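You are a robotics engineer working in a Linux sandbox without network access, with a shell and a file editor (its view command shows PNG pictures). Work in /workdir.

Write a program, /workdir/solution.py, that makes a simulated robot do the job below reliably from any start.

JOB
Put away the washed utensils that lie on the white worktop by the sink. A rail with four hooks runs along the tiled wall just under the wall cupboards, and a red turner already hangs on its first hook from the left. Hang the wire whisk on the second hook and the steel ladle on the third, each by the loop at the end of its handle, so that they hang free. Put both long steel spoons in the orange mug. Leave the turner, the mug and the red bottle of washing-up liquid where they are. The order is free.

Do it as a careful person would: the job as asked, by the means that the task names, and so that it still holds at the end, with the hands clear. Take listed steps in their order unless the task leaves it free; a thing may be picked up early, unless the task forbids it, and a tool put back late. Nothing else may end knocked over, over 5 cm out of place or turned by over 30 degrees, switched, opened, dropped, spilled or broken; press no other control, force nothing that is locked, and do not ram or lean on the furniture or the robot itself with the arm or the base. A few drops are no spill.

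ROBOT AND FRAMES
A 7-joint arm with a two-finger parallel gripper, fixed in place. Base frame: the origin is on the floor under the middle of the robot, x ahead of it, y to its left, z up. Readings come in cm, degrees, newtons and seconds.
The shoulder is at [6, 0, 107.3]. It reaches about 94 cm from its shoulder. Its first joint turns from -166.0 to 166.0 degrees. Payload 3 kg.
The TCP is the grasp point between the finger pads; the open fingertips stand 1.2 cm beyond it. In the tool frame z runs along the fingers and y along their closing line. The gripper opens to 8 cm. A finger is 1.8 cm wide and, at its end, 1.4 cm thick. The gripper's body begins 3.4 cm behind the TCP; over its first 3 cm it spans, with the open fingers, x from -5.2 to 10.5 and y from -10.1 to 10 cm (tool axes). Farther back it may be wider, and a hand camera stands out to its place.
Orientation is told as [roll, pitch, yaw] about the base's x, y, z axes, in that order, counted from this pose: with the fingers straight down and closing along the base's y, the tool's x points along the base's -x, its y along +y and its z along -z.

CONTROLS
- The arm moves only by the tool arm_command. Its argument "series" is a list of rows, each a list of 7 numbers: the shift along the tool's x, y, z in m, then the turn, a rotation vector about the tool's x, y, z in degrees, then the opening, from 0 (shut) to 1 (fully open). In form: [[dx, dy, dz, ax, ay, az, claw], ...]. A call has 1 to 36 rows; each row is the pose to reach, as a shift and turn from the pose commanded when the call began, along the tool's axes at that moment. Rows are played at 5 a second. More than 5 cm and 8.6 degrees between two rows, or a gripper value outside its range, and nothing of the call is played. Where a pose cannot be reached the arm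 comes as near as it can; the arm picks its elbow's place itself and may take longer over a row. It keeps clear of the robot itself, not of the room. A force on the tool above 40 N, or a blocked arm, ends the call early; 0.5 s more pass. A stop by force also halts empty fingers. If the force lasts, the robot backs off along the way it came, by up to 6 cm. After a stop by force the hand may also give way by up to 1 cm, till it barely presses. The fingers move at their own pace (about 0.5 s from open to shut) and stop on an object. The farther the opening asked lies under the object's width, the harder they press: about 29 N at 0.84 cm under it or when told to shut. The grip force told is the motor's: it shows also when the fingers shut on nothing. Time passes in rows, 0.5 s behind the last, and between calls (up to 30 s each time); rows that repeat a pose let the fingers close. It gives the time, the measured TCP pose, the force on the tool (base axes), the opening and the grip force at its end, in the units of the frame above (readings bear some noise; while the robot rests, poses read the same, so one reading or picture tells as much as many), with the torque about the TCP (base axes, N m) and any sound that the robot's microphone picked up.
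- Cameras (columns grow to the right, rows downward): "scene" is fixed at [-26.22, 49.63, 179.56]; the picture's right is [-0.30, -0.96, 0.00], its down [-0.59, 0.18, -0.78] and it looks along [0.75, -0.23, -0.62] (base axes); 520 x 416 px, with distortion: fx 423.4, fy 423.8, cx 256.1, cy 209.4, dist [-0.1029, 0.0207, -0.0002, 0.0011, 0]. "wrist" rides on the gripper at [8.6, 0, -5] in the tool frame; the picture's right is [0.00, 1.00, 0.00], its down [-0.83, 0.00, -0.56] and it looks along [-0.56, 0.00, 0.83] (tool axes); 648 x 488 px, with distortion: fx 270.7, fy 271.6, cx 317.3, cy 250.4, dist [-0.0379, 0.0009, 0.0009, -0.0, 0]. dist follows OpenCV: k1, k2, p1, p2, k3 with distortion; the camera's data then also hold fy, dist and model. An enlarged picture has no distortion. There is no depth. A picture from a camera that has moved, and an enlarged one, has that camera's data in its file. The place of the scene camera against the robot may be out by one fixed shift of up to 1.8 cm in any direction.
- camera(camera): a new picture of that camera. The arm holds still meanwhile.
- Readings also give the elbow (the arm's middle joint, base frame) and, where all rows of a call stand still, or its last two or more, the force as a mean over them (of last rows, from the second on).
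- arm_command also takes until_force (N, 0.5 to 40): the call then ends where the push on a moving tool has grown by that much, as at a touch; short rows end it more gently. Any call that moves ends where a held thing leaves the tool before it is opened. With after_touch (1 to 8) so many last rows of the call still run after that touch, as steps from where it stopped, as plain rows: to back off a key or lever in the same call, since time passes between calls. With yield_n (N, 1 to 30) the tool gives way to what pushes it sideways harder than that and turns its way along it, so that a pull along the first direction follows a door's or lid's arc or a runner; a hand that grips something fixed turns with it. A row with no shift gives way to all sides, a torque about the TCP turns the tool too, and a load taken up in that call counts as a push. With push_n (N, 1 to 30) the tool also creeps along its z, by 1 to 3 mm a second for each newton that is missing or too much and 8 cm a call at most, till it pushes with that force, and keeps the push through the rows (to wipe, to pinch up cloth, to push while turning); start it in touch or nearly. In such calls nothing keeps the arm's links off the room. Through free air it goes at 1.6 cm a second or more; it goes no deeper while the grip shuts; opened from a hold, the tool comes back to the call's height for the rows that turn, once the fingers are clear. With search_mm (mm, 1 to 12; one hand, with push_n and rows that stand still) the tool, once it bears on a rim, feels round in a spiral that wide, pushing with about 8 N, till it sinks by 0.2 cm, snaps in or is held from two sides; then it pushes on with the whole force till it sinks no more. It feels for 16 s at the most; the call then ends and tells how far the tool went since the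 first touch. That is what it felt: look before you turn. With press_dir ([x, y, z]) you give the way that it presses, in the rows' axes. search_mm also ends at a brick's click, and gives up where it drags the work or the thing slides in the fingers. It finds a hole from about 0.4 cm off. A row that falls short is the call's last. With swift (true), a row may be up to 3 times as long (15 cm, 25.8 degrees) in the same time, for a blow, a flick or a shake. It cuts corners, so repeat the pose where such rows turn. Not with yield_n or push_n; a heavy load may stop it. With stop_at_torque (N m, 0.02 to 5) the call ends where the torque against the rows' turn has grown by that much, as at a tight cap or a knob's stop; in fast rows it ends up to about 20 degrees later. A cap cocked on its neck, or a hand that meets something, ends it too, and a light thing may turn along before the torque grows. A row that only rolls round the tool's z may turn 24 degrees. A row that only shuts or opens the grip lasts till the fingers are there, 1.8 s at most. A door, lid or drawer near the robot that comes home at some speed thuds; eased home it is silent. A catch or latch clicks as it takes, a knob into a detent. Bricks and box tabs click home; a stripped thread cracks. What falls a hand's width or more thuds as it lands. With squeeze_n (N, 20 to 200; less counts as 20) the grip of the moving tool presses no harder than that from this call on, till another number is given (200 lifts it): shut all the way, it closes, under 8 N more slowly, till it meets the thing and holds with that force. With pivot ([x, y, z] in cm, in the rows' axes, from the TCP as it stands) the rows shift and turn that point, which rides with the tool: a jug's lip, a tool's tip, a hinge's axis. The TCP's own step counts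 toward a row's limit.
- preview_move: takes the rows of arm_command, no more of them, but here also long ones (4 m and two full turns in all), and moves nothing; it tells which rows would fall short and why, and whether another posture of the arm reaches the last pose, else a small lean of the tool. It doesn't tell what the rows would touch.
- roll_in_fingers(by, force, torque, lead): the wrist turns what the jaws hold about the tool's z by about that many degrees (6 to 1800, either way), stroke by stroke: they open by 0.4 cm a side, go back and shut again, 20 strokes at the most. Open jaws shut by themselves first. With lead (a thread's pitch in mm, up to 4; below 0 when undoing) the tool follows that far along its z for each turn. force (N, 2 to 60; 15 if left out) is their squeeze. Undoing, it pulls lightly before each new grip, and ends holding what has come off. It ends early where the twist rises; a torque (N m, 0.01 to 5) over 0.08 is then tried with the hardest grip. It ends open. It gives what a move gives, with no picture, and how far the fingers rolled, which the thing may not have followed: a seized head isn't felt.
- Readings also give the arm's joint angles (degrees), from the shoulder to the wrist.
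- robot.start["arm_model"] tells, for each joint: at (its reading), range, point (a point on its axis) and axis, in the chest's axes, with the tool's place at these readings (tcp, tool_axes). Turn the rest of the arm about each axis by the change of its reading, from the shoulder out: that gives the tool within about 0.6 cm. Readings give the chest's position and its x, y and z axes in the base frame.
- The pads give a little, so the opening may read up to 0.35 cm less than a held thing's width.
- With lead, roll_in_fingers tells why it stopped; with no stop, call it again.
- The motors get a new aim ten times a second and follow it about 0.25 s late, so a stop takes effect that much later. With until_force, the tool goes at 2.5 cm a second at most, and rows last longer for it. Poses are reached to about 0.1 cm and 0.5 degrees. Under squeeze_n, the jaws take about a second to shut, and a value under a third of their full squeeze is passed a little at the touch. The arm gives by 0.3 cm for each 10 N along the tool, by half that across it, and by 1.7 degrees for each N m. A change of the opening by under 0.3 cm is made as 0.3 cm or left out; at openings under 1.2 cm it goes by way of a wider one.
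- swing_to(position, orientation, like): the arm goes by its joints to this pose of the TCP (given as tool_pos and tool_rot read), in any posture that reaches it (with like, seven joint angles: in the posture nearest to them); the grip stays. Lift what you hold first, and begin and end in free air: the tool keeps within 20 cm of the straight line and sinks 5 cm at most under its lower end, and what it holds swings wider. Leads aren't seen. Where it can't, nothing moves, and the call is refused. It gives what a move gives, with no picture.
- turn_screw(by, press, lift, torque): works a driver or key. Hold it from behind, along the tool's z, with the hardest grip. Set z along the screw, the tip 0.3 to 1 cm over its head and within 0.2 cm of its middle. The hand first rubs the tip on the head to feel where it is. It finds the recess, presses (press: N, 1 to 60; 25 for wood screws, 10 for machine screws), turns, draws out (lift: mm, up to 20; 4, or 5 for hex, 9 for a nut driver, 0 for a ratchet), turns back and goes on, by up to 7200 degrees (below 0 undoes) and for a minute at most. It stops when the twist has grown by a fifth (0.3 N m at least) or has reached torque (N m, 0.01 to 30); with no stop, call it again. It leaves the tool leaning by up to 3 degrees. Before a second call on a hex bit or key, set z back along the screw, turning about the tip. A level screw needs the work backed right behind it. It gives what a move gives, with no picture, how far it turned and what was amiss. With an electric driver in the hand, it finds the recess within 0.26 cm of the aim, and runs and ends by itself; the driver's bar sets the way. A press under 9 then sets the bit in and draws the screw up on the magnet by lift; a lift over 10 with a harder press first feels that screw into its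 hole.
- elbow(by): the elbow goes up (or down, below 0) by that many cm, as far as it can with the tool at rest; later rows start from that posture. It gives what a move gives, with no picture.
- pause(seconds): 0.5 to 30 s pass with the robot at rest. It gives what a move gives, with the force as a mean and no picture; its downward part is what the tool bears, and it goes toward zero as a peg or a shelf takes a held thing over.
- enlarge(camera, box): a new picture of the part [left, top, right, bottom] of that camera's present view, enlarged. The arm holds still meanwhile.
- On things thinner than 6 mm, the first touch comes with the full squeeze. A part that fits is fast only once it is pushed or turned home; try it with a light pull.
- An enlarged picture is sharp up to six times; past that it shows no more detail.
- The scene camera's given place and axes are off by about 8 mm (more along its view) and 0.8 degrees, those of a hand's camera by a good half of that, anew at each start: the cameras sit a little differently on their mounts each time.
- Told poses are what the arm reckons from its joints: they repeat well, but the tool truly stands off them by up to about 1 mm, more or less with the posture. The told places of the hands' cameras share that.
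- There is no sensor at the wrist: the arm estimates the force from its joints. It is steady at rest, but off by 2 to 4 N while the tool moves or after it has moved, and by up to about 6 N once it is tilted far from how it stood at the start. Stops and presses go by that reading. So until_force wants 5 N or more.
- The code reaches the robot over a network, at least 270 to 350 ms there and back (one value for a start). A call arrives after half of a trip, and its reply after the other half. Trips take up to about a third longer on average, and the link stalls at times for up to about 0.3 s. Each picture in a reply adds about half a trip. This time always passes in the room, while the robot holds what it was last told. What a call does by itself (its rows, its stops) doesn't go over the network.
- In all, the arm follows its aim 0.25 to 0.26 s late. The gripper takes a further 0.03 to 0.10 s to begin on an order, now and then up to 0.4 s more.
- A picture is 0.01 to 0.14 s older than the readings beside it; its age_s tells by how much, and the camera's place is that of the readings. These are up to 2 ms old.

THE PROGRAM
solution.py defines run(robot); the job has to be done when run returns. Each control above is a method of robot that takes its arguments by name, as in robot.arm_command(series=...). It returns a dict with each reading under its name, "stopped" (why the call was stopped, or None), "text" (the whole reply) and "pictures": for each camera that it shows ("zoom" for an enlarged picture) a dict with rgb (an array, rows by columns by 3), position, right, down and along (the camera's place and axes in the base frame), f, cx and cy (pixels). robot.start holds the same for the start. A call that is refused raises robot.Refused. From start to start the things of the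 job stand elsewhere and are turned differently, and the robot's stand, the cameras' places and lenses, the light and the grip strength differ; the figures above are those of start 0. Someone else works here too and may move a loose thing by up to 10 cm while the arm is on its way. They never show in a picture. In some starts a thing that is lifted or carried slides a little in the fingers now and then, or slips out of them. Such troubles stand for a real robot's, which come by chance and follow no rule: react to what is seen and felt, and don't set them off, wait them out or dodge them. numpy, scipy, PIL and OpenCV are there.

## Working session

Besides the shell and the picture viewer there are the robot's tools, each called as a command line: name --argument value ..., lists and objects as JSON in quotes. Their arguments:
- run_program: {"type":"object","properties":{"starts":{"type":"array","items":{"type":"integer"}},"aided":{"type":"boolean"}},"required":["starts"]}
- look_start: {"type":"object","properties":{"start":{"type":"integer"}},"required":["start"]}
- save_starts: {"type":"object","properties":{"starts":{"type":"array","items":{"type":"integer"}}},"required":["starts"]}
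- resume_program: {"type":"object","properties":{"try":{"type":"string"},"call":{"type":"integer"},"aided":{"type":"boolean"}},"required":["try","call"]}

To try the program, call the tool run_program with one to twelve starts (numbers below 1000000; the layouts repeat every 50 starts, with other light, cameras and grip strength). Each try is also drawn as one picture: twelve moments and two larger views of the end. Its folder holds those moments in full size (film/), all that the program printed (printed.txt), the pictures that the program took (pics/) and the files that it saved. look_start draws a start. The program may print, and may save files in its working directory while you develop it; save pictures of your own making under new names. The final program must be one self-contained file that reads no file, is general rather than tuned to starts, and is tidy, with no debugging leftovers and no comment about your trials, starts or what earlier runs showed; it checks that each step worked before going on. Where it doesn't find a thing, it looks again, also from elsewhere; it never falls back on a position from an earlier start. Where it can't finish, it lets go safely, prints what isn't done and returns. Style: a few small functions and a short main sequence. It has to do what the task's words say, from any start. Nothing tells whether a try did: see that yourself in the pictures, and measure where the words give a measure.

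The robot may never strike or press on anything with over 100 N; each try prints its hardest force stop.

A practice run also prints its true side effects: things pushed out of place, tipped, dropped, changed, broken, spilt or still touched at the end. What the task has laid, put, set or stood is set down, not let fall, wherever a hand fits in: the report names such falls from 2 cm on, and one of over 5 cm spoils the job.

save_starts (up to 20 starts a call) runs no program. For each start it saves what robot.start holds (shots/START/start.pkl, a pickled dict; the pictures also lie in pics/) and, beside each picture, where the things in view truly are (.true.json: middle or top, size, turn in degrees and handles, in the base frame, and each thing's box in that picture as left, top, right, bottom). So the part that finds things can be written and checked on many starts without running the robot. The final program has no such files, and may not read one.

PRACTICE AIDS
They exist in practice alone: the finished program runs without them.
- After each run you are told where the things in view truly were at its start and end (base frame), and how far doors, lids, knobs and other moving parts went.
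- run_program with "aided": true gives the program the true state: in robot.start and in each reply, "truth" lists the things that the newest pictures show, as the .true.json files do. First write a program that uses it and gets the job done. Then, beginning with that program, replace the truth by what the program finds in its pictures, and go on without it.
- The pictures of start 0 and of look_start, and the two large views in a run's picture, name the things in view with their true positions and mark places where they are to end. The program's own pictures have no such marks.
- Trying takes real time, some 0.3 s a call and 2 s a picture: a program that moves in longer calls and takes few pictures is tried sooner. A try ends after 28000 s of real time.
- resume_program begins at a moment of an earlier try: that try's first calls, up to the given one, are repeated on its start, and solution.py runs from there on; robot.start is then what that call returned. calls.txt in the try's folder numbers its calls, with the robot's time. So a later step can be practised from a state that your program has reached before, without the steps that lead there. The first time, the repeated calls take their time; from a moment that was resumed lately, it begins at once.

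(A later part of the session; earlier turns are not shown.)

```bash
cd /workdir; ls; wc -l src/*.py; cat src/a_geometry.py src/b_model.py src/c_arm.py
```

```text
build.sh
dev
logs.sh
pics
runs
shots
solution.py
src
src_048
start0
sum.sh
v
   81 src/a_geometry.py
  100 src/b_model.py
  287 src/c_arm.py
  191 src/d_view.py
   33 src/e_kitchen.py
  135 src/f_things.py
   75 src/g_survey.py
  252 src/h_pick.py
  179 src/i_hang.py
  112 src/j_mug.py
   72 src/k_job.py
 1517 total
"""Hang the whisk and the ladle on their hooks and stand both long spoons in the mug.

Lengths are in cm, angles in degrees and poses are 4 x 4 matrices.  Once the kitchen has been found in the
pictures, all is reckoned in its frame: x towards the wall, y to the left along it, z up from the floor, with
the origin under the second hook.
"""
import collections
import contextlib
import copy
import itertools

import cv2
import numpy as np
from scipy import ndimage
from scipy.spatial.transform import Rotation

X, Y, Z = np.eye(3)
RANDOM = np.random.default_rng(0)


class Failed(Exception):
    """A step did not work."""


# ---------------------------------------------------------------- geometry

def unit(v):
    return np.asarray(v, float) / np.linalg.norm(v, axis=-1, keepdims=True)


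def pose(position=(0, 0, 0), axes=np.eye(3)):
    T = np.eye(4)
    T[:3, :3], T[:3, 3] = axes, position
    return T


def turn(axis, angle):
    return pose(axes=Rotation.from_rotvec(np.asarray(axis, float) * angle, degrees=True).as_matrix())


def nudge(six):
    """The pose made of a shift and a rotation vector."""
    return pose(six[:3]) @ turn(six[3:], 1)


def as_six(T):
    return np.r_[T[:3, 3], Rotation.from_matrix(T[:3, :3]).as_rotvec(degrees=True)]


def between(A, B):
    """Pose B as seen from pose A."""
    return np.linalg.solve(A, B)


def back(tool, distance):
    return tool @ pose(-distance * Z)


def heading(v):
    return np.degrees(np.arctan2(v[1], v[0]))


def carry(T, points):
    return np.asarray(points, float) @ T[:3, :3].T + T[:3, 3]


def carry_balls(T, balls):
    return np.c_[carry(T, balls[:, :3]), balls[:, 3]]


def ball_row(first, last, count):
    """Balls (x, y, z, radius) evenly spaced from one to another."""
    return np.linspace(first, last, count)


def glide(A, B, step, swivel):
    """Poses after A up to B, at most so many cm and degrees apart."""
    six = as_six(between(A, B))
    count = int(max(np.linalg.norm(six[:3]) / step, np.linalg.norm(six[3:]) / swivel)) + 1
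    return [A @ nudge(six * (k + 1) / count) for k in range(count)]


# ---------------------------------------------------------------- the arm and the kitchen as bodies

LINKS = [(0, 0, 0), (0, 0, -90), (0, 31.6, 90), (8.25, 0, 90), (-8.25, 38.4, -90), (0, 0, 90), (8.8, 0, 90)]
SENSE, ZERO = np.array([1, 1, 1, -1, 1, -1, 1]), np.array([0, 0, 0, 0, 0, 180, 180])
LOWEST, HIGHEST = np.array([-160, -95, -160, 33, -160, -29, -206]), np.array([160, 95, 160, 166, 160, 157, 116])
SHOULDER, WRIST_TO_TCP = np.array([6, 0, 107.3]), 20.7
FINGERS_DOWN = np.diag([-1.0, 1, -1])
ARM_BALLS = {2: [(0, 0, -18, 6.2), (0, 0, -10, 6.2), (4, 2, -4, 6.2), (8.25, 5, 0, 6)],
             3: [(0, 0, 5, 6), (-4, 4, 1, 6.2), (-8.25, 10, 0, 6.2)],
             4: [(0, 0, -22, 6), (0, 4, -18, 5), (0, 8, -13, 3.8), (0, 9, -8, 3.8), (0, 8.3, 0, 5.2), (0, 4, 0, 5.4)],
             5: [(0, 0, 0.8, 5.2), (8.8, 4.3, 0, 5.3), (8.8, -1.5, 0, 4.8)]}
HAND_BALLS = np.vstack([ball_row((0, -8.3, z, 2.1), (0, 8.3, z, 2.1), 9) for z in (-5.2, -8.2)]
                       + [[(0, 0, -13.5, 5), (0, 7.5, -12, 2.8), (0, -7.5, -12, 2.8), (-3.8, 0, -6.4, 2.9),
                           (5.5, 0, -8, 1.4), (9.4, 0, -6.2, 2.4)]])
STAND_BALLS = np.vstack([ball_row((4, 0, 80, 11), (6, 0, 107, 10), 4), ball_row((-16, 17, 76, 5.5), (-16, 17, 150, 5.5), 14),
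                         ball_row((-13, 10, 155, 9), (-13, 26, 155, 9), 3)])

WORKTOP = 91.0
FRONT, RIGHT_END, WALL = -56.2, -92.3, 5.5
SINK = (-46.7, 3.3, -6.8, 46.2)
FURNITURE = np.array([                                 # boxes: lowest corner, highest corner
    [(FRONT, -300, 0), (99, 300, WORKTOP)],
    [(FRONT - 4, -300, 0), (99, 300, 86)],             # handles of the floor units
    [(WALL, -300, 0), (99, 300, 300)],
    [(-27.8, -300, 151.5), (99, 300, 300)],            # wall cupboards
    [(-32.5, -300, 155), (99, 300, 300)],              # their handles
    [(1.2, -30, 146), (99, 20, 150)],                  # rail
    [(-22.5, 18, 110), (3, 23, 128.5)],                # tap
    [(-5, 10, 91), (3, 26, 112)],
    [(-22, 32, 91), (99, 300, 128)],                   # second tap and soap
    [(-60, 50, 91), (99, 300, 135)],                   # things beyond the sink
    [(-1.5, 8.3, 119), (2, 11.7, 144)],                # turner
    [(-2, 6, 110), (2, 14, 120)],
    [(-7, -42.5, 91), (2, -33, 114)],                  # bottle
    [(-25.2, -67.5, 91), (99, -44.2, 117)],            # waste dryer
    [(-28.5, -60.5, 110), (-24, -51, 116)],            # the handle of its lid
    [(-25, -91, 91), (99, -69.5, 132.5)],              # water purifier
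    [(-39, -91, 116), (99, -69.5, 132.5)],
    [(-37.5, -88.5, 91), (99, -71.5, 93.3)],           # its tray
    [(-60, -300, 0), (99, -93, 104)],                  # things on the next table
    [(-30, -300, 0), (99, -91, 150)]])


def link_poses(base, joints):
    """For n postures, the poses of the seven links and of the tool: n x 8 x 4 x 4."""
    angles = np.radians(np.atleast_2d(joints) * SENSE + ZERO)
    T, poses = base @ pose(SHOULDER), []
    for (length, offset, twist), c, s in zip(LINKS, np.cos(angles.T), np.sin(angles.T)):
        ct, st = np.cos(np.radians(twist)), np.sin(np.radians(twist))
        step = np.tile([[0, 0, 0, length], [0, 0, -st, -st * offset], [0, 0, ct, ct * offset], [0, 0, 0, 1]], (len(c), 1, 1))
        step[:, :3, :2] = np.array([[c, -s], [s * ct, c * ct], [s * st, c * st]]).transpose(2, 0, 1)
        T = T @ step
        poses.append(T)
    return np.stack(poses + [T @ pose(WRIST_TO_TCP * Z)], 1)


def solve_joints(base, goal, seeds, rounds=40):
    """The postures near the seeds that bring the tool to the goal, and which of them do."""
    joints = np.array(np.atleast_2d(seeds), float)
    for _ in range(rounds):
        links = link_poses(base, joints)
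        tool = links[:, 7]
        miss = np.c_[(goal[:3, 3] - tool[:, :3, 3]) / 30,
                     Rotation.from_matrix(goal[:3, :3] @ tool[:, :3, :3].transpose(0, 2, 1)).as_rotvec()]
        there = np.abs(miss).max(1) < 0.002
        if there.all():
            break
        axes = links[:, :7, :3, 2] * SENSE[:, None]
        J = np.concatenate([np.cross(axes, tool[:, None, :3, 3] - links[:, :7, :3, 3]) / 30, axes], 2)
        J[((joints <= LOWEST) | (joints >= HIGHEST)) & (RANDOM.random(joints.shape) < 0.7)] = 0
        step = (J @ np.linalg.solve(J.transpose(0, 2, 1) @ J + 0.001 * np.eye(6), miss[..., None]))[..., 0]
        step *= 0.5 / np.maximum(np.abs(step).max(1, keepdims=True), 0.5)
        joints = np.clip(joints + np.degrees(step), LOWEST, HIGHEST)
    return joints, there


def placed(poses, balls):
    """Balls that ride on each of n poses: n x balls x 4."""
    balls = np.asarray(balls, float)
    centres = balls[:, :3] @ poses[:, :3, :3].transpose(0, 2, 1) + poses[:, None, :3, 3]
    return np.concatenate([centres, np.broadcast_to(balls[:, 3:], centres.shape[:2] + (1,))], 2)


def gap_to_boxes(balls, boxes):
    x, y, z = (np.maximum(boxes[:, 0, k] - balls[..., k, None], balls[..., k, None] - boxes[:, 1, k]) for k in range(3))
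    distance = np.sqrt(sum(np.maximum(outside, 0) ** 2 for outside in (x, y, z))) + np.minimum(np.maximum(np.maximum(x, y), z), 0)
    return (distance.min(-1) - balls[..., 3]).min(-1, initial=99)


def gap_to_balls(balls, others):
    a, b = balls[..., :3], others[..., :3].swapaxes(-1, -2)
    distance = np.sqrt(np.abs((a ** 2).sum(-1, keepdims=True) + (b ** 2).sum(-2, keepdims=True) - 2 * a @ b))
    return ((distance - others[..., None, :, 3]).min(-1, initial=99) - balls[..., 3]).min(-1, initial=99)


def finger_balls(opening):
    return np.array([(x, side * (opening / 2 + y), z, r) for side in (-1, 1)
                     for x, y, z, r in ((0.3, 0.7, 0.5, 0.7), (-0.3, 0.7, 0.5, 0.7), (0, 0.7, -0.5, 0.9), (0, 1.7, -2.2, 1.2))])


# ---------------------------------------------------------------- moving

NO_BALLS = np.zeros((0, 4))
MOST_ELBOW_LEAN = 0.55                                 # the sine of it; farther out the robot picks postures of its own
OVER_THINGS = WORKTOP + 9                              # between places the hand keeps above all that lies about
SAFE = np.array([(FRONT + 12, -70, 0), (0, SINK[2] - 20, 118)])    # what slips in this box falls a short way, onto the worktop


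def connect(ends, free):
    """A chain of postures between two, by two random trees that grow together; empty if they don't."""
    trees = [[[end]] for end in ends]
    for attempt in range(1500):
        sample = ends[0] + RANDOM.random() * (ends[1] - ends[0]) + RANDOM.normal(0, min(8 + attempt / 3, 60), 7)
        sample, reached = np.clip(sample, LOWEST, HIGHEST), []
        for tree in trees:
            branch = min(tree, key=lambda way: np.linalg.norm(way[-1] - sample))
            nearer = branch[-1] + 20 * unit(sample - branch[-1] + 1e-9)
            if free(branch[-1], sample):
                tree.append(branch + [sample])
                reached.append(tree[-1])
            elif free(branch[-1], nearer):
                tree.append(branch + [nearer])
        if len(reached) == 2:
            return reached[0] + reached[1][-2::-1]
    return []


def shortened(way, free):
    """The chain of postures, with its corners left out or pulled in as far as there is room."""
    for _ in range(30 * len(way)):
        k = RANDOM.integers(1, len(way) - 1)
        corner = way[k] + RANDOM.random(7) ** 2 * ((way[k - 1] + way[k + 1]) / 2 - way[k])
        if len(way) > 3 and free(way[k - 1], way[k + 1]):
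            del way[k]
        elif free(way[k - 1], corner, way[k + 1]):
            way[k] = corner
    return way


class Arm:
    """The robot, with what is known of the room round it."""

    def __init__(self, robot):
        self.robot = robot
        self.base = np.eye(4)                          # the robot's place in the kitchen
        self.mount = np.eye(4)                         # the hand camera's true place, seen from its told one
        self.clutter = {}                              # balls round each loose thing, by name
        self.holding, self.held = None, np.eye(4)      # the name of the held thing and its pose in the tool's frame
        self.load = NO_BALLS                           # balls round it, in the same frame
        self.refused = []                              # postures that the robot would not go to
        self.reading = robot.start
        self.told = self.measured()                    # the pose last commanded, in the robot's frame
        self.opening = min(8.0, self.width)

    def measured(self):
        axes = Rotation.from_euler("xyz", self.reading["tool_rot"], degrees=True).as_matrix() @ FINGERS_DOWN
        return pose(self.reading["tool_pos"], axes)

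    tool = property(lambda self: self.base @ self.measured())
    aim = property(lambda self: self.base @ self.told)
    joints = property(lambda self: np.array(self.reading["joint angles"], float))
    width = property(lambda self: self.reading["gripper_width"])

    @contextlib.contextmanager
    def allowing(self, name):
        """For a while, let the hand come to the named thing."""
        balls = self.clutter.pop(name)
        try:
            yield
        finally:
            self.clutter[name] = balls

    @contextlib.contextmanager
    def leaving_by(self, *poses):
        """Should a step fail meanwhile, first take the tool away through these poses."""
        try:
            yield
        except Failed:
            self.move(*poses, step=1)
            raise

    def emptied(self):
        """A twin for planning that leaves the load out."""
        twin = copy.copy(self)
        twin.load = NO_BALLS
        return twin

    def tool_for(self, place):
        """The tool's pose that puts the held thing in this one."""
        return place @ np.linalg.inv(self.held)

    def gap(self, balls, boxes=FURNITURE):
        """For n sets of balls, the room that each leaves."""
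        around = np.vstack([carry_balls(self.base, STAND_BALLS[4:]), *self.clutter.values()])
        return np.minimum(gap_to_boxes(balls, boxes), gap_to_balls(balls, around))

    def hand_room(self, tools, opening=None):
        """For n poses of the tool, the room round the hand and its load.  Only the fingers may touch the worktop."""
        fingers = np.vstack([finger_balls(self.opening if opening is None else opening), self.load])
        return np.minimum(self.gap(placed(tools, HAND_BALLS)), self.gap(placed(tools, fingers), FURNITURE[2:]) + 0.3)

    def room(self, joints, opening=None, above=0):
        """For n postures, the room round the arm, its hand and its load; the last two also keep above a height."""
        links = link_poses(self.base, joints)
        limbs = {k: placed(links[:, k], balls) for k, balls in ARM_BALLS.items()}
        hand, load = placed(links[:, 7], np.vstack([HAND_BALLS, finger_balls(self.opening)])), placed(links[:, 7], self.load)
        trunk = np.concatenate([limbs[2], placed(np.tile(self.base, (len(links), 1, 1)), STAND_BALLS[:4])], 1)
        return np.min([self.hand_room(links[:, 7], opening), self.gap(np.concatenate([*limbs.values()], 1)) - 1,
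                       gap_to_balls(np.concatenate([limbs[5], hand], 1), trunk) - 1,
                       gap_to_balls(load, np.concatenate([trunk, limbs[3], limbs[4]], 1)),
                       np.concatenate([hand, load], 1).dot([0, 0, 1, -1]).min(1) - above,
                       60 * (MOST_ELBOW_LEAN - np.abs(links[:, 3, 2, 2])),
                       *[np.abs(joints - posture).max(1) / 4 - 2 for posture in self.refused]], 0)

    def ranked(self, tools, costs, opening=None):
        """The numbers of those poses that are free and within reach, the cheapest and most comfortable first."""
        tools = np.array(tools)
        wrist = tools[:, :3, 3] - WRIST_TO_TCP * tools[:, :3, 2] - carry(self.base, SHOULDER)
        reach = np.hypot((wrist * tools[:, :3, 2]).sum(1), np.linalg.norm(np.cross(wrist, tools[:, :3, 2]), axis=1) - LINKS[6][0])
        room = self.hand_room(tools, opening)
        costs = costs + 2 * np.exp(-np.maximum(room, 0)) + np.exp((np.abs(reach - 47) - 23) / 2)
        return [k for k in np.argsort(costs) if room[k] > 0.4 and 22 < reach[k] < 70.8]

    def plan(self, ways, opening, away=0):
        """Of the ways, which come best first, an early one that the arm follows with ease: its number and first posture.

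        At the end of a way the hand lets go and draws back by 'away'."""
        options, empty = [], self.emptied()
        for number, way in enumerate(ways):
            if options and len(options) > 4 * (min(options)[0] - 1):
                break
            poses = [T for A, B in zip(way, way[1:]) for T in glide(A, B, 3, 10)]
            retreat = glide(way[-1], back(way[-1], away), 3, 10)
            if min(self.hand_room(np.array([way[0], *poses]), opening).min(), empty.hand_room(np.array(retreat), opening).min()) > 0.3:
                starts = self.postures(way[0])
                paths = self.follow(starts[self.room(starts, opening) > 0.3][:12], poses + retreat)
                rooms = np.array([min(self.room(path[:-len(retreat)], opening).min(), empty.room(path, opening).min()) for path in paths])
                costs = [self.strain(path).max() + np.abs(path[0] - self.joints).mean() / 100 for path in paths] + np.exp(-rooms)
                if (rooms > 0.3).any():
                    best = np.argmin(costs + 99 * (rooms <= 0.3))
                    options.append((costs[best] + len(options) / 10, number, paths[best][0]))
        if not options:
            raise Failed("the arm can't get there")
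        return min(options)[1:]

    def postures(self, goal, count=60):
        """Postures that put the tool at the goal, the handiest first."""
        seeds = RANDOM.uniform(LOWEST, HIGHEST, (count, 7))
        reach = carry(np.linalg.inv(self.base), goal[:3, 3]) - SHOULDER
        seeds[:, :3] = RANDOM.normal((np.degrees(np.arctan2(reach[1], reach[0])), 10, 0), (35, 30, 45), (count, 3))
        seeds[0] = self.joints
        joints, there = solve_joints(self.base, goal, np.clip(seeds, LOWEST, HIGHEST))
        joints = joints[there]
        return joints[np.argsort(self.strain(joints) + np.abs(joints - self.joints).mean(1) / 100)]

    def strain(self, joints):
        """How near postures are to the joints' limits, to a straight wrist and to a dropped elbow."""
        slack = np.minimum(joints - LOWEST, HIGHEST - joints)
        elbow = link_poses(self.base, joints)[:, 3, 2, 3]
        return np.exp(-slack / 8).sum(1) + np.exp(-(joints[:, 5] / 12) ** 2) / 2 + (140 - elbow) / 25

    def follow(self, starts, poses):
        """The postures that the arm passes through along the poses, from each of the starts from which it can."""
        paths = starts[:, None]
        for goal in poses:
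            joints, there = solve_joints(self.base, goal, paths[:, -1], 12)
            paths = np.hstack([paths, joints[:, None]])[there & (np.abs(joints - paths[:, -1]).max(1) < 30)]
        return paths

    def go_along(self, joints, poses):
        """How many of the poses the arm gets through with ease from this posture, and its posture there."""
        for count, goal in enumerate(poses):
            paths = self.follow(joints[None], [goal])
            if not len(paths) or self.room(paths[0, 1:], above=OVER_THINGS)[0] < min(2, self.room(paths[0, :1])[0] - 0.1):
                return count, joints
            joints = paths[0, 1]
        return len(poses), joints

    def route(self, goal, stray):
        """Postures on a free way from the present one to the goal, if one is found.  A load may stray so far from where it is safe."""
        ends = np.array([self.joints, goal])
        at_ends = self.room(ends, above=OVER_THINGS)
        middle = lambda joints: placed(link_poses(self.base, joints)[:, 7], self.load)[..., :3].mean(1) if len(self.load) else SAFE
        bounds = np.vstack([SAFE, middle(ends)])

        def free(*corners):
            line = np.vstack([np.linspace(a, b, int(np.abs(b - a).max() / 2) + 2) for a, b in zip(corners, corners[1:])])
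            from_ends = np.abs(line[:, None] - ends).max(2)
            return ((np.abs(middle(line) - (bounds.min(0) + bounds.max(0)) / 2) < np.ptp(bounds, axis=0) / 2 + stray).all()
                    and (self.room(line, above=OVER_THINGS) > np.minimum(3, (at_ends - 0.3 + from_ends / 12).min(1))).all())

        return list(ends) if free(*ends) else shortened(connect(ends, free), free)

    def swing(self, start, goal):
        """Go straight in the joints, in steps that are the shorter the less room there is; tells whether the arm did."""
        line = np.linspace(start, goal, 9)
        tools = link_poses(np.eye(4), line)[:, 7]
        places = tools[:, :3, 3]
        bulge = np.linalg.norm(places - np.linspace(places[0], places[-1], 9), axis=1).max()
        if np.abs(goal - start).max() > max(22, 4 * self.room(line).min()) or bulge > 6 or places[:, 2].min() < places[[0, -1], 2].min() - 2:
            return self.swing(start, line[4]) and self.swing(line[4], goal)
        with contextlib.suppress(self.robot.Refused):
            angles = Rotation.from_matrix(tools[-1, :3, :3] @ FINGERS_DOWN).as_euler("xyz", degrees=True)
            self.reading = self.robot.swing_to(position=places[-1].tolist(), orientation=angles.tolist(), like=goal.tolist())
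            self.arrived(tools[-1])
            if np.abs(self.joints - goal)[3:].max() < 8:
                return True
        note("refused", start, goal, self.joints)
        self.refused.append(goal)
        return False

    def arrived(self, told, may_stop=False):
        off = as_six(between(told, self.measured()))
        short = np.linalg.norm(off[:3]) > 0.8 or np.linalg.norm(off[3:]) > 4
        self.told = self.measured() if self.reading["stopped"] or short else told
        if (self.reading["stopped"] or short) and not may_stop:
            raise Failed(f"the arm stopped: {self.reading['stopped'] or 'short of its aim'}")

    def travel(self, goal):
        for stray in (2, 6, 12, 99, 99):
            way = self.route(goal, stray)
            if way and all(self.swing(start, end) for start, end in zip(way, way[1:])):
                return
        raise Failed("the arm finds no way there")

    def move(self, *poses, step=4.0, swivel=8.0, openings=(), **options):
        """Take the tool through the poses in straight lines, then the fingers through the openings."""
        rows = [(T, self.opening) for A, B in zip((self.aim, *poses), poses) for T in glide(A, B, step, swivel)]
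        rows += [(poses[-1] if poses else self.aim, opening) for opening in openings]
        self.opening = rows[-1][1]
        for k in range(0, len(rows), 36):
            series = [[*(as_six(between(self.aim, T)) / (100, 100, 100, 1, 1, 1)), opening / 8] for T, opening in rows[k:k + 36]]
            self.reading = self.robot.arm_command(series=np.array(series).tolist(), **options)
            self.arrived(between(self.base, rows[k:k + 36][-1][0]), may_stop=bool(options))
            if self.reading["stopped"]:
                break

    def approach(self, goal):
        """Go near things, slowly enough to stop gently at one that is not where it seems."""
        self.move(goal, step=0.5, until_force=14)
        if self.reading["stopped"]:
            raise Failed("the hand met something on its way")

    def release(self, openings, distance):
        """Open the fingers step by step and draw the hand straight back."""
        self.move(openings=openings)
        self.holding, self.load = None, NO_BALLS
        self.move(back(self.aim, distance), step=1.5)

    def look(self, points=None, margin=1.0):
        """A picture from the hand camera, enlarged round the points if any are given."""
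        if points is None:
            return View(self, self.robot.camera(camera="wrist")["pictures"]["wrist"])
        start = self.robot.start["pictures"]["wrist"]
        size = np.array(start["rgb"].shape[1::-1])
        seen = carry(np.linalg.inv(self.tool @ self.lens), np.atleast_2d(points))
        pixels = start["f"] * seen[:, :2] / seen[:, 2:] + (start["cx"], start["cy"])
        half = np.ptp(pixels, axis=0) / 2 + margin * start["f"] / seen[:, 2].min()
        half = size * np.clip((half / size).max(), 1 / 12, 0.499)
        middle = np.clip((pixels.max(0) + pixels.min(0)) / 2, half, size - half)
        box = np.r_[middle - half, middle + half].round().astype(int).tolist()
        return View(self, self.robot.enlarge(camera="wrist", box=box)["pictures"]["zoom"])

    @property
    def lens(self):
        """The hand camera's pose in the tool's frame."""
        start = self.robot.start
        axes = Rotation.from_euler("xyz", start["tool_rot"], degrees=True).as_matrix() @ FINGERS_DOWN
        return between(pose(start["tool_pos"], axes), camera_pose(start["pictures"]["wrist"])) @ self.mount

    def face(self, target, eyes, rolls=range(0, 360, 30)):
        """Go with the empty hand where its camera looks at the target from the first of the eyes that it can get to, and open it."""
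        for eye in eyes:
            along = unit(np.subtract(target, eye))
            right = unit(np.cross(along, Z + 0.01 * X))
            upright = pose(eye, np.c_[right, np.cross(along, right), along])
            joints = np.vstack([self.postures(upright @ turn(Z, roll) @ turn(X, -12) @ np.linalg.inv(self.lens), 8) for roll in rolls])
            joints = joints[self.room(joints, 8, OVER_THINGS) > 2]
            if len(joints):
                break
        else:
            raise Failed("no free place to look from")
        self.travel(joints[np.argmin(self.strain(joints) + np.abs(joints - self.joints).mean(1) / 25)])
        if self.opening < 8:
            self.move(openings=(8, 8))
```

```bash
cd /workdir; cat src/d_view.py src/e_kitchen.py src/f_things.py
```

```text
# ---------------------------------------------------------------- seeing

def camera_pose(picture):
    axes = np.column_stack([picture[k] for k in ("right", "down", "along")])
    return pose(picture["position"], Rotation.from_matrix(axes).as_matrix())


class View:
    """A picture from the hand camera, without distortion and with the hand itself masked out."""

    def __init__(self, arm, picture):
        self.arm, self.told, self.tool, self.cache = arm, camera_pose(picture), arm.measured(), {}
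        self.riding = False
        self.focal = np.array([picture["f"], picture.get("fy", picture["f"])])
        self.centre = np.array([picture["cx"], picture["cy"]])
        self.rgb = np.ascontiguousarray(picture["rgb"])
        if "dist" in picture:
            K = np.r_[np.c_[np.diag(self.focal), self.centre], [Z]]
            self.rgb = cv2.undistort(self.rgb, K, np.array(picture["dist"], float))
        self.dark = np.median(self.rgb) < 25
        if self.dark:                                  # it is mostly grain then, so four pixels are made one
            self.rgb = 8 * cv2.resize(self.rgb.astype(np.float32), None, fx=0.5, fy=0.5, interpolation=cv2.INTER_AREA)
            self.focal, self.centre = self.focal / 2, self.centre / 2 - 0.25
        self.shade = np.log(self.rgb.mean(2, dtype=np.float32) + 12)
        self.mask = np.ones(self.shade.shape, np.uint8)
        self.hide(carry_balls(arm.tool, ball_row((2.5, -9, -4.4, 1.15), (2.5, 9, -4.4, 1.15), 37)))
        self.with_fingers = self.mask
        self.hide(carry_balls(arm.tool, finger_balls(arm.width)))

    @property
    def pose(self):
        return (np.linalg.inv(self.tool) if self.riding else self.arm.base) @ self.told @ self.arm.mount

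    def in_hand(self):
        """The same view in the tool's frame, for the fingers and what they hold."""
        twin = copy.copy(self)
        twin.riding, twin.mask, twin.cache = True, self.with_fingers, {}
        return twin

    def in_colour(self):
        """The same view with orange for dark."""
        twin, logs = copy.copy(self), np.log(self.rgb.astype(np.float32) + 12)
        twin.shade, twin.cache = (logs[..., 2] - logs[..., 0]) / 2, {}
        return twin

    def hide(self, balls):
        """Leave out what these balls cover."""
        self.mask, self.cache = self.mask.copy(), {}
        for pixel, depth, radius in zip(*self.project(balls[:, :3]), balls[:, 3]):
            if depth > 1:
                cv2.circle(self.mask, tuple(pixel.astype(int)), int((radius + 0.5) * self.focal[0] / depth), 0, -1)

    def project(self, points):
        """Pixels and depths of points."""
        seen = carry(np.linalg.inv(self.pose), points)
        return self.focal * seen[..., :2] / np.maximum(seen[..., 2:], 0.01) + self.centre, seen[..., 2]

    def sample(self, image, points):
        """What an image that goes with this view holds at a 2-D array of points; 0 out of view."""
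        pixels = np.clip(self.project(points)[0], -9, 9999).astype(np.float32)
        return cv2.remap(image, pixels, None, cv2.INTER_LINEAR)

    def shows(self, points):
        """The share of the points that are in view."""
        return self.sample(self.mask, np.reshape(points, (1, -1, 3))).mean()

    def slopes(self, blur):
        """The gradient of the brightness less its soft part, which shadows make, measured against the contrast nearby."""
        if blur not in self.cache:
            sharp = self.shade - ndimage.gaussian_filter(self.shade, 2.5 * blur)
            slope = np.dstack([ndimage.gaussian_filter(sharp, blur, order) for order in ((0, 1), (1, 0))]) * blur * 1.5
            nearby = np.sqrt(ndimage.gaussian_filter((slope ** 2).sum(2), 3 * blur))
            self.cache[blur] = slope * (self.mask / (nearby + 0.012))[..., None]
        return self.cache[blur]

    def flat_slopes(self, grid):
        """The direction of the brightness's gradient on a level grid."""
        slope = np.dstack([ndimage.gaussian_filter(self.sample(self.shade, grid), 0.8, order) for order in ((1, 0), (0, 1))])
        return slope * cv2.erode(self.sample(self.mask, grid), np.ones((5, 5)))[..., None] / (np.linalg.norm(slope, axis=2, keepdims=True) + 0.025)

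    def edge_fit(self, outline, poses, blur, flipped, slack):
        """How well each point of an outline lies on an edge, give or take so many blurs, for each of n poses: n x points.

        A row of an outline is a point on a rod's axis, the rod's direction, its radius, whose sign picks the side,
        and the face of a flat part that it borders, for the sides change places when that is seen from behind.
        The thing should be darker than its ground; the reverse counts by the factor 'flipped'."""
        seen = (np.linalg.inv(self.pose) @ poses).astype(np.float32)
        axes, outline = seen[:, :3, :3].transpose(0, 2, 1), outline.astype(np.float32)
        points = outline[:, :3] @ axes + seen[:, None, :3, 3]
        across = np.cross(outline[:, 3:6] @ axes, points)
        across /= np.linalg.norm(across, axis=2, keepdims=True) + 1e-6
        across[(outline[:, 7:] @ axes * points).sum(2) > 0] *= -1
        points += across * outline[:, 6:7]
        pixels = self.focal * points[..., :2] / np.maximum(points[..., 2:], 0.01) + self.centre
        outward = across[..., :2] * np.sign(outline[:, 6:7]) / (np.linalg.norm(across[..., :2], axis=2, keepdims=True) + 1e-6)
        pixels, best = np.clip(pixels, -999, 9999).astype(np.float32), -9
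        for k in np.linspace(-slack, slack, 2 * int(np.ceil(slack / 2)) + 1).tolist():
            slope = cv2.remap(self.slopes(blur), pixels + k * blur * outward, None, cv2.INTER_LINEAR)
            rise = slope[..., 0] * outward[..., 0] + slope[..., 1] * outward[..., 1]
            skew = np.abs(slope[..., 0] * outward[..., 1] - slope[..., 1] * outward[..., 0])
            best = np.maximum(best, (np.maximum(rise, -flipped * rise) - skew) * (1 - (k / (slack + 2)) ** 2))
        return best


def edge(*corners, spacing=0.4):
    """The outline of an edge through the corners, with the darker side on its right as seen from above."""
    return rod(*[(*corner, 1e-4) for corner in corners], spacing=spacing, sides=(1,))


def rod(*corners, spacing=0.4, sides=(1, -1), face=(0, 0, 0)):
    """The outline of a round rod through the corners (x, y, z, radius)."""
    corners = np.array(corners, float)
    run = np.r_[0, np.cumsum(np.linalg.norm(np.diff(corners[:, :3], axis=0), axis=1))]
    knots = np.linspace(0, run[-1], int(run[-1] / spacing) + 2)
    line = np.column_stack([np.interp(knots, run, column) for column in corners.T])
    middle, direction = (line[1:] + line[:-1]) / 2, unit(np.diff(line[:, :3], axis=0))
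    return np.vstack([np.c_[middle[:, :3], direction, side * middle[:, 3], np.tile(face, (len(middle), 1))] for side in sides])


def moved(T, outline):
    return np.c_[carry(T, outline[:, :3]), outline[:, 3:6] @ T[:3, :3].T, outline[:, 6], outline[:, 7:] @ T[:3, :3].T]


def arc(radius_x, radius_y, first=360, last=0, count=17):
    angles = np.radians(np.linspace(first, last, count))
    return np.c_[radius_x * np.cos(angles), radius_y * np.sin(angles), np.zeros(count)]


def match(views, outline, poses, blur, flipped=0.5, slack=0):
    return np.mean([view.edge_fit(outline, poses, blur, flipped, slack).mean(1) for view in views], 0)


def likeliest(found):
    """Of pairs of a pose and a score, that with the highest score."""
    return max(found, key=lambda one: one[1])


def nudges(sixes):
    poses = np.tile(np.eye(4), (len(sixes), 1, 1))
    poses[:, :3, 3], poses[:, :3, :3] = sixes[:, :3], Rotation.from_rotvec(sixes[:, 3:], degrees=True).as_matrix()
    return poses


def fit(views, outline, start, spread, blur=1.1, flipped=0.5, tries=4, toll=0.002):
    """The pose near the start at which an outline matches best, and how well.

    It is sought within a spread along and about the start's axes; to go that far along one costs the toll."""
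    spread, found = np.asarray(spread, float), []
    pixels = [views[0].project(carry(start @ T, outline[::5, :3]))[0] for T in nudges(RANDOM.normal(0, spread, (20, 6)))]
    widest = np.clip(2 * np.median(np.linalg.norm(np.std(pixels, 0), axis=1)) / blur, 2, 16)
    for attempt in range(tries):
        mean, scatter = RANDOM.normal(0, 0.5 * (attempt > 0), 6), np.eye(6)
        for slack in [*np.geomspace(widest, 2, int(np.log2(widest)))[attempt % 2:], 0]:
            for _ in range(6):
                draws = np.vstack([mean, RANDOM.multivariate_normal(mean, scatter, 120)])
                scores = match(views, outline, start @ nudges(draws * spread), blur, flipped, slack) - (draws ** 2 * toll).sum(1)
                elite = draws[np.argsort(-scores)[:15]]
                scatter = 0.15 * scatter + (elite - mean).T @ (elite - mean) / len(elite)
                mean = elite.mean(0)
            scatter = 4 * scatter + 0.002 * np.eye(6)
        found.append((start @ nudge(elite[0] * spread), scores.max()))
    return likeliest(found)


def flat_grid(corners, height, cell):
    xs, ys = (np.arange(low, high, cell) for low, high in zip(*corners))
    return np.stack(np.meshgrid(xs, ys, [height], indexing="ij"), -1)[:, :, 0]


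def search(slopes, grid, outline, yaws, count):
    """The likeliest poses of a flat outline, given the slopes of the brightness on a level grid."""
    cell = grid[1, 0, 0] - grid[0, 0, 0]
    reach = int(np.linalg.norm(outline[:, :2], axis=1).max() / cell + np.abs(outline[:, 6]).max() / cell) + 2
    best, best_yaw = np.zeros(grid.shape[:2]), np.zeros(grid.shape[:2])
    for yaw in yaws:
        turned = moved(turn(Z, yaw), outline)
        outward = np.cross(Z, turned[:, 3:6])
        cells = ((turned[:, :3] + outward * outline[:, 6:7]) / cell).round().astype(int) + reach
        stencil = np.zeros((2 * reach + 1, 2 * reach + 1, 3), np.float32)
        stencil[cells[:, 0], cells[:, 1]] = outward * np.sign(outline[:, 6:7])
        scores = sum(cv2.filter2D(slopes[..., k], -1, stencil[..., k], borderType=cv2.BORDER_CONSTANT) for k in (0, 1))
        scores /= np.count_nonzero(stencil.any(2))
        best_yaw[scores > best] = yaw
        best = np.maximum(best, scores)
    found = []
    for _ in range(count):
        j, i = cv2.minMaxLoc(best)[3]
        found.append(pose(grid[i, j]) @ turn(Z, best_yaw[i, j]))
        cv2.circle(best, (j, i), 8, 0, -1)
    return found


# ---------------------------------------------------------------- the camera's seat and the kitchen's place

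PAD = np.array([(0.865, 4.15, 0.92), (0.865, 4.92, 0.92), (0.865, 4.94, -0.6), (0.865, 4.83, -0.6), (-0.865, 4.83, -0.6), (-0.865, 4, -0.6)])
PADS_OUTLINE = np.vstack([edge(*PAD, spacing=0.06), edge(*PAD[::-1] * (1, -1, 1), spacing=0.06)])
KITCHEN_OUTLINE = np.vstack([
    edge((FRONT, 60, WORKTOP), (FRONT, RIGHT_END, WORKTOP), (-26, RIGHT_END, WORKTOP), spacing=2),
    edge(*[(SINK[i], SINK[j], WORKTOP + 0.1) for i, j in ((1, 2), (0, 2), (0, 3), (1, 3))], spacing=1.5),
    edge((-24.2, -67, WORKTOP), (-24.2, -45, WORKTOP), spacing=1.5),
    edge((-37, -86, WORKTOP), (-37, -74, WORKTOP), spacing=1.5)])


def calibrate(arm, views):
    """Find how the hand camera truly sits, from where it sees the pads of the open fingers."""
    along = pose(axes=arm.lens[:3, :3])
    pads, _ = fit([view.in_hand() for view in views], moved(np.linalg.inv(along), PADS_OUTLINE), along, (0.35, 0.35, 0.5, 0, 0, 0.6), flipped=0)
    arm.mount = arm.mount @ between(arm.lens, along @ between(pads, arm.lens))


def find_kitchen(view):
    """The likeliest poses of the kitchen in the robot's frame, by the edges of the worktop and of the sink."""
    grid = flat_grid(((-20, -130), (130, 130)), WORKTOP, 1)
    middle = pose((-45, -20, WORKTOP))
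    guesses = search(view.flat_slopes(grid), grid, moved(np.linalg.inv(middle), KITCHEN_OUTLINE), np.arange(-60, 150, 1.5), 6)
    return [refine_kitchen([view], guess @ np.linalg.inv(middle)) for guess in guesses]


def refine_kitchen(views, guess):
    middle = pose((-45, -20, 0))
    outline = moved(np.linalg.inv(middle), KITCHEN_OUTLINE)
    return fit(views, outline, guess @ middle, (0.8, 0.8, 0, 0, 0, 0.8), flipped=0, tries=1)[0] @ np.linalg.inv(middle)



# ---------------------------------------------------------------- the things

class Kind:
    """A kind of thing.  Its origin is at the end of its handle, and its x axis points out of that end."""

    def __init__(self, outline, balls, rests, width=0.0, shown=None, play=None):
        self.outline, self.balls = np.vstack(outline), np.vstack(balls)
        self.rests = [pose((WORKTOP + height) * Z) @ turn(Y, pitch) @ turn(X, roll) for height, pitch, roll in rests]  # the usual one first
        self.width, self.opening = width, width + 1.8  # where it is gripped
        self.shown, self.play = shown, play            # the outline that shows in the hand, and the slips that it can tell


def strip(*corners, spacing=0.4, rim=1e-4):
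    """The outline of a flat strip, given the corners of its left edge with x growing."""
    left = np.array([(x, y - rim, z, rim) for x, y, z in corners])
    return np.vstack([rod(*side, spacing=spacing, sides=(1,), face=Z) for side in (left, left[::-1] * (1, -1, 1, 1))])


WHISK = Kind([rod((-11.3, 0, 0, 1.03), (-1, 0, 0, 1.03)), edge((-0.8, 0.9, 0), (-0.8, -0.9, 0), spacing=0.15),
              rod((-26.3, 0, 0, 2.35), (-24, 0, 0, 2.75), (-22, 0, 0, 2.55), (-20, 0, 0, 2.1), (-16, 0, 0, 1.15), (-12, 0, 0, 0.6), spacing=0.6)],
             [ball_row((-3, 0, 0, 1.1), (-16, 0, 0, 1.1), 8), ball_row((-19, 0, 0, 2), (-25, 0, 0, 3.2), 4)],
             [(0.98, 4.1, 0)], width=2.08, shown=rod((-5, 0, 0, 1.04), (-1.1, 0, 0, 1.04), spacing=0.1), play=(0, 0.15, 0, 0, 0, 0.4))
WHISK_LOOP = np.vstack([rod((-0.6, 0, -0.43, 0.1), *np.c_[carry(turn(X, 90), arc(0.5, 0.5, -90, 90, 9)), np.full(9, 0.1)], (-0.6, 0, 0.43, 0.1), spacing=0.06),
                        rod((-6, 0, 0, 1.04), (-1.1, 0, 0, 1.04), spacing=0.12)])
DOME = np.array([(-0.98, 1, 0.17), (-0.88, 0.92, 0.17), (-0.78, 0.77, 0.17), (-0.61, 0.48, 0.17), (-0.545, 0.25, 0.17)])
WHISK_END = np.vstack([edge(*DOME, spacing=0.04), edge(*DOME[::-1] * (1, -1, 1), spacing=0.04)])
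LADLE_STRIP = [(-17.4, 0.53, 0.9), (-16, 0.55, 0.87), (-15, 0.565, 0.87), (-13, 0.6, 0.87), (-11, 0.645, 0.87), (-9.3, 0.688, 0.87)]
LADLE_ROLLED = np.array([(1.6, -4.3, 30), (1.55, -1.3, 54), (1.2, 5, 84), (1.3, 11.6, 115), (1.3, 16.8, 150)])
LADLE_BOWL = np.array([-26, 0, 5.3])
LADLE = Kind([strip((-22, 0.5, 1.1), *LADLE_STRIP, (-5, 0.83, 0.87), (-2.4, 0.96, 0.87), (0.3, 1.02, 0.87), rim=0.1),
              moved(pose((-25.3, 0, 5.5)) @ turn(Y, 86), rod(*np.c_[arc(4, 4, count=33), np.full(33, 0.05)], spacing=0.5, sides=(1,), face=Z)),
              rod((-27.8, 0, 5.2, 3.7), (-25.5, 0, 5.5, 4.1), spacing=0.3)],
             [ball_row((-3, 0, 0.9, 1), (-24, 0, 1.2, 1), 12), carry_balls(pose((-27, 0, 5.3)) @ turn(Y, 82), np.c_[arc(2.3, 2.3, count=7), np.full(7, 2.3)])],
             [(1.6, -5.3, 0), (1, 19, 180), *LADLE_ROLLED, *LADLE_ROLLED * (1, 1, -1)],
             width=1.14, shown=strip(*LADLE_STRIP, spacing=0.1), play=(0, 0.2, 0.4, 0, 7, 0.7))
SPOON_HANDLE = strip((-15.8, 0.29, 0), (0, 0.46, 0), spacing=0.5)
SPOON = Kind([SPOON_HANDLE, moved(pose((-18.35, 0, 0)), edge(*arc(2.58, 1.98, 345, 15), spacing=0.3)), edge((0, 0.46, 0), (0, -0.46, 0), spacing=0.15)],
             [ball_row((-0.4, 0, 0, 0.5), (-15.4, 0, 0, 0.5), 16), np.c_[arc(1.8, 1.2, count=9) - (18.35, 0, 0), np.full(9, 0.8)]],
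             [(0.3, 1.2, 0)], width=0.82, play=(0.5, 0.2, 0, 0, 0, 0.8),
             shown=np.vstack([SPOON_HANDLE, edge((0, 0.46, 0), (0, -0.46, 0), spacing=0.06)]))
MUG_HANDLE = np.array([(4.2, 0, -1.5, 0.55), (6.4, 0, -1.5, 0.55), (7.3, 0, -2.6, 0.55), (7.2, 0, -5, 0.55), (6, 0, -6.6, 0.55), (4.2, 0, -7, 0.55)])
MUG = Kind([rod(*np.c_[arc(3.88, 3.88, count=49), np.full(49, 0.18)], spacing=0.2), rod((0, 0, -8, 3.9), (0, 0, -0.5, 4)), rod(*MUG_HANDLE, spacing=0.25)],
           [np.c_[arc(3.3, 3.3, count=13) - (0, 0, z), np.full(13, 1)] for z in (0.8, 2.8, 4.8, 6.8)] + [MUG_HANDLE + (0, 0, 0, 0.4)],
           [(9.3, 0, 0)])
SINK_BOX = [(SINK[0], SINK[2], 0), (SINK[1], SINK[3], 99)]
SINK_RIM = np.vstack([ball_row((SINK[0] + 0.5, SINK[2] + 0.5, WORKTOP, 0.5), (*corner, WORKTOP, 0.5), 50)      # it looks much like a handle
                      for corner in ((SINK[1], SINK[2] + 0.5), (SINK[0] + 0.5, SINK[3]))])
WORK_AREA = ((FRONT - 12, RIGHT_END - 6), (WALL - 1, 0))


def on_worktop(points, margin):
    balls = np.c_[points, np.full(len(points), margin)]
    return points[:, 0].min() > FRONT + margin and points[:, 1].min() > RIGHT_END + margin and gap_to_boxes(balls, np.array([SINK_BOX])) > 0


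def may_lie(kind, place):
    """Whether the worktop bears a thing in this pose, with nothing in its way."""
    balls = carry_balls(place, kind.balls)
    return on_worktop(np.average(balls[:, :3], 0, balls[:, 3])[None], -1.5) and gap_to_boxes(balls, FURNITURE[2:]) > -2


def level(place):
    """The frame on the floor under a thing, with its heading."""
    return pose(place[:3, 3] * (1, 1, 0)) @ turn(Z, heading(place[:3, 0]))


def roll_of(place):
    """By how much a thing is rolled about its handle."""
    return np.degrees(np.arctan2(place[2, 1], place[2, 2]))


def settle(view, kind, guess, spread=1.0, tries=4):
    """The pose near the guess in which a thing lies on the worktop, and how well it matches there."""
    middle = level(guess) @ pose(kind.outline[:, :3].mean(0) * (1, 1, 0) + WORKTOP * Z)
    found, score = fit([view], moved(between(middle, guess), kind.outline), middle, np.multiply((0.8, 0.4, 0, 0, 0, 2.5), spread), tries=tries)
    return found @ between(middle, guess), score


def likeness(views, kind, place):
    """How well a thing in this pose agrees with the views; the weakest quarter of its outline counts most."""
    outline = kind.outline
    shown = sum(view.sample(view.mask, carry(place, outline[None, :, :3]))[0].astype(float) for view in views)
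    scores = sum(view.edge_fit(outline, place[None], 1.1, 0.5, 1)[0] for view in views) / np.maximum(shown, 1)
    left = outline[:, 1] + outline[:, 3] * outline[:, 6] > 0
    quarters = 2 * left + (outline[:, 0] > np.median(outline[:, 0]))
    return (scores.mean() + min(scores[quarters == k].mean() for k in range(4))) / 2


def bare_grid(height):
    """A level grid at a height over the worktop, and which of its cells are clear of its edges and of the furniture."""
    grid = flat_grid(WORK_AREA, WORKTOP, 0.35)
    bare = gap_to_boxes(np.dstack([grid, np.ones(grid.shape[:2])])[:, :, None], np.r_[FURNITURE[2:], [SINK_BOX]]) > 0
    return grid + height * Z, bare & (np.abs(grid[..., 0] - FRONT) > 1) & (grid[..., 1] > RIGHT_END + 1)


def sightings(views, kind):
    """Poses in which a thing of this kind may lie on the worktop, each with how well it matches."""
    grid, bare = bare_grid(np.median(carry(kind.rests[0], kind.outline[:, :3])[:, 2]) - WORKTOP)
    for view in views:
        for guess in search(view.flat_slopes(grid) * bare[..., None], grid, kind.outline, range(0, 360, 3), 3):
            place = settle(view, kind, level(guess) @ kind.rests[0], 0.6, 1)[0]
            yield place, likeness(views, kind, place)


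def dark_patches(views):
    """The three darkest patches of the size of the ladle's bowl: the points under them, and how dark they are."""
    grid, bare = bare_grid(4.3)
    shown = np.array([view.sample(view.mask, grid) * bare * (grid[..., 0] > FRONT) for view in views])
    shades = [ndimage.gaussian_filter(view.sample(view.shade, grid), 0.7) for view in views]
    dark = np.clip([2 * cv2.morphologyEx(shade, cv2.MORPH_BLACKHAT, np.ones((33, 33))) - 0.6 for shade in shades], 0, 1)
    patches = ndimage.gaussian_filter((shown * dark).sum(0) / np.maximum(shown.sum(0), 1), 6)
    for _ in range(3):
        _, darkness, _, (j, i) = cv2.minMaxLoc(patches)
        cv2.circle(patches, (j, i), 16, 0, -1)
        yield grid[i, j] * (1, 1, 0), darkness


def ladle_sightings(views):
    """The ladle may have rolled on its bowl, so that is sought first, and then the handle all round it."""
    around = np.array([[turn(Z, yaw) @ pose(-carry(rest, LADLE_BOWL) * (1, 1, 0)) @ rest for yaw in np.arange(0, 360, 1.5)] for rest in LADLE.rests])
    for patch, darkness in dark_patches(views):
        poses = pose(patch) @ around
        scores = np.array([match(views, LADLE.outline, row, 1.1, slack=4) for row in poses])
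        for k, view in itertools.product(np.argsort(-scores.max(1))[:4], views):
            place = settle(view, LADLE, poses[k, scores[k].argmax()], 0.6, 1)[0]
            astray = np.linalg.norm((carry(place, LADLE_BOWL) - patch)[:2])
            yield place, (scores[k].max() + likeness(views, LADLE, place)) / 2 - 0.03 * astray ** 2 + 0.4 * (darkness - 0.5)


def spot(views, kind):
    """The pose in which a thing of this kind most likely lies on the worktop, and how well it matches."""
    found = ladle_sightings(views) if kind is LADLE else sightings(views, kind)
    return likeliest((place, score * may_lie(kind, place)) for place, score in found)
```

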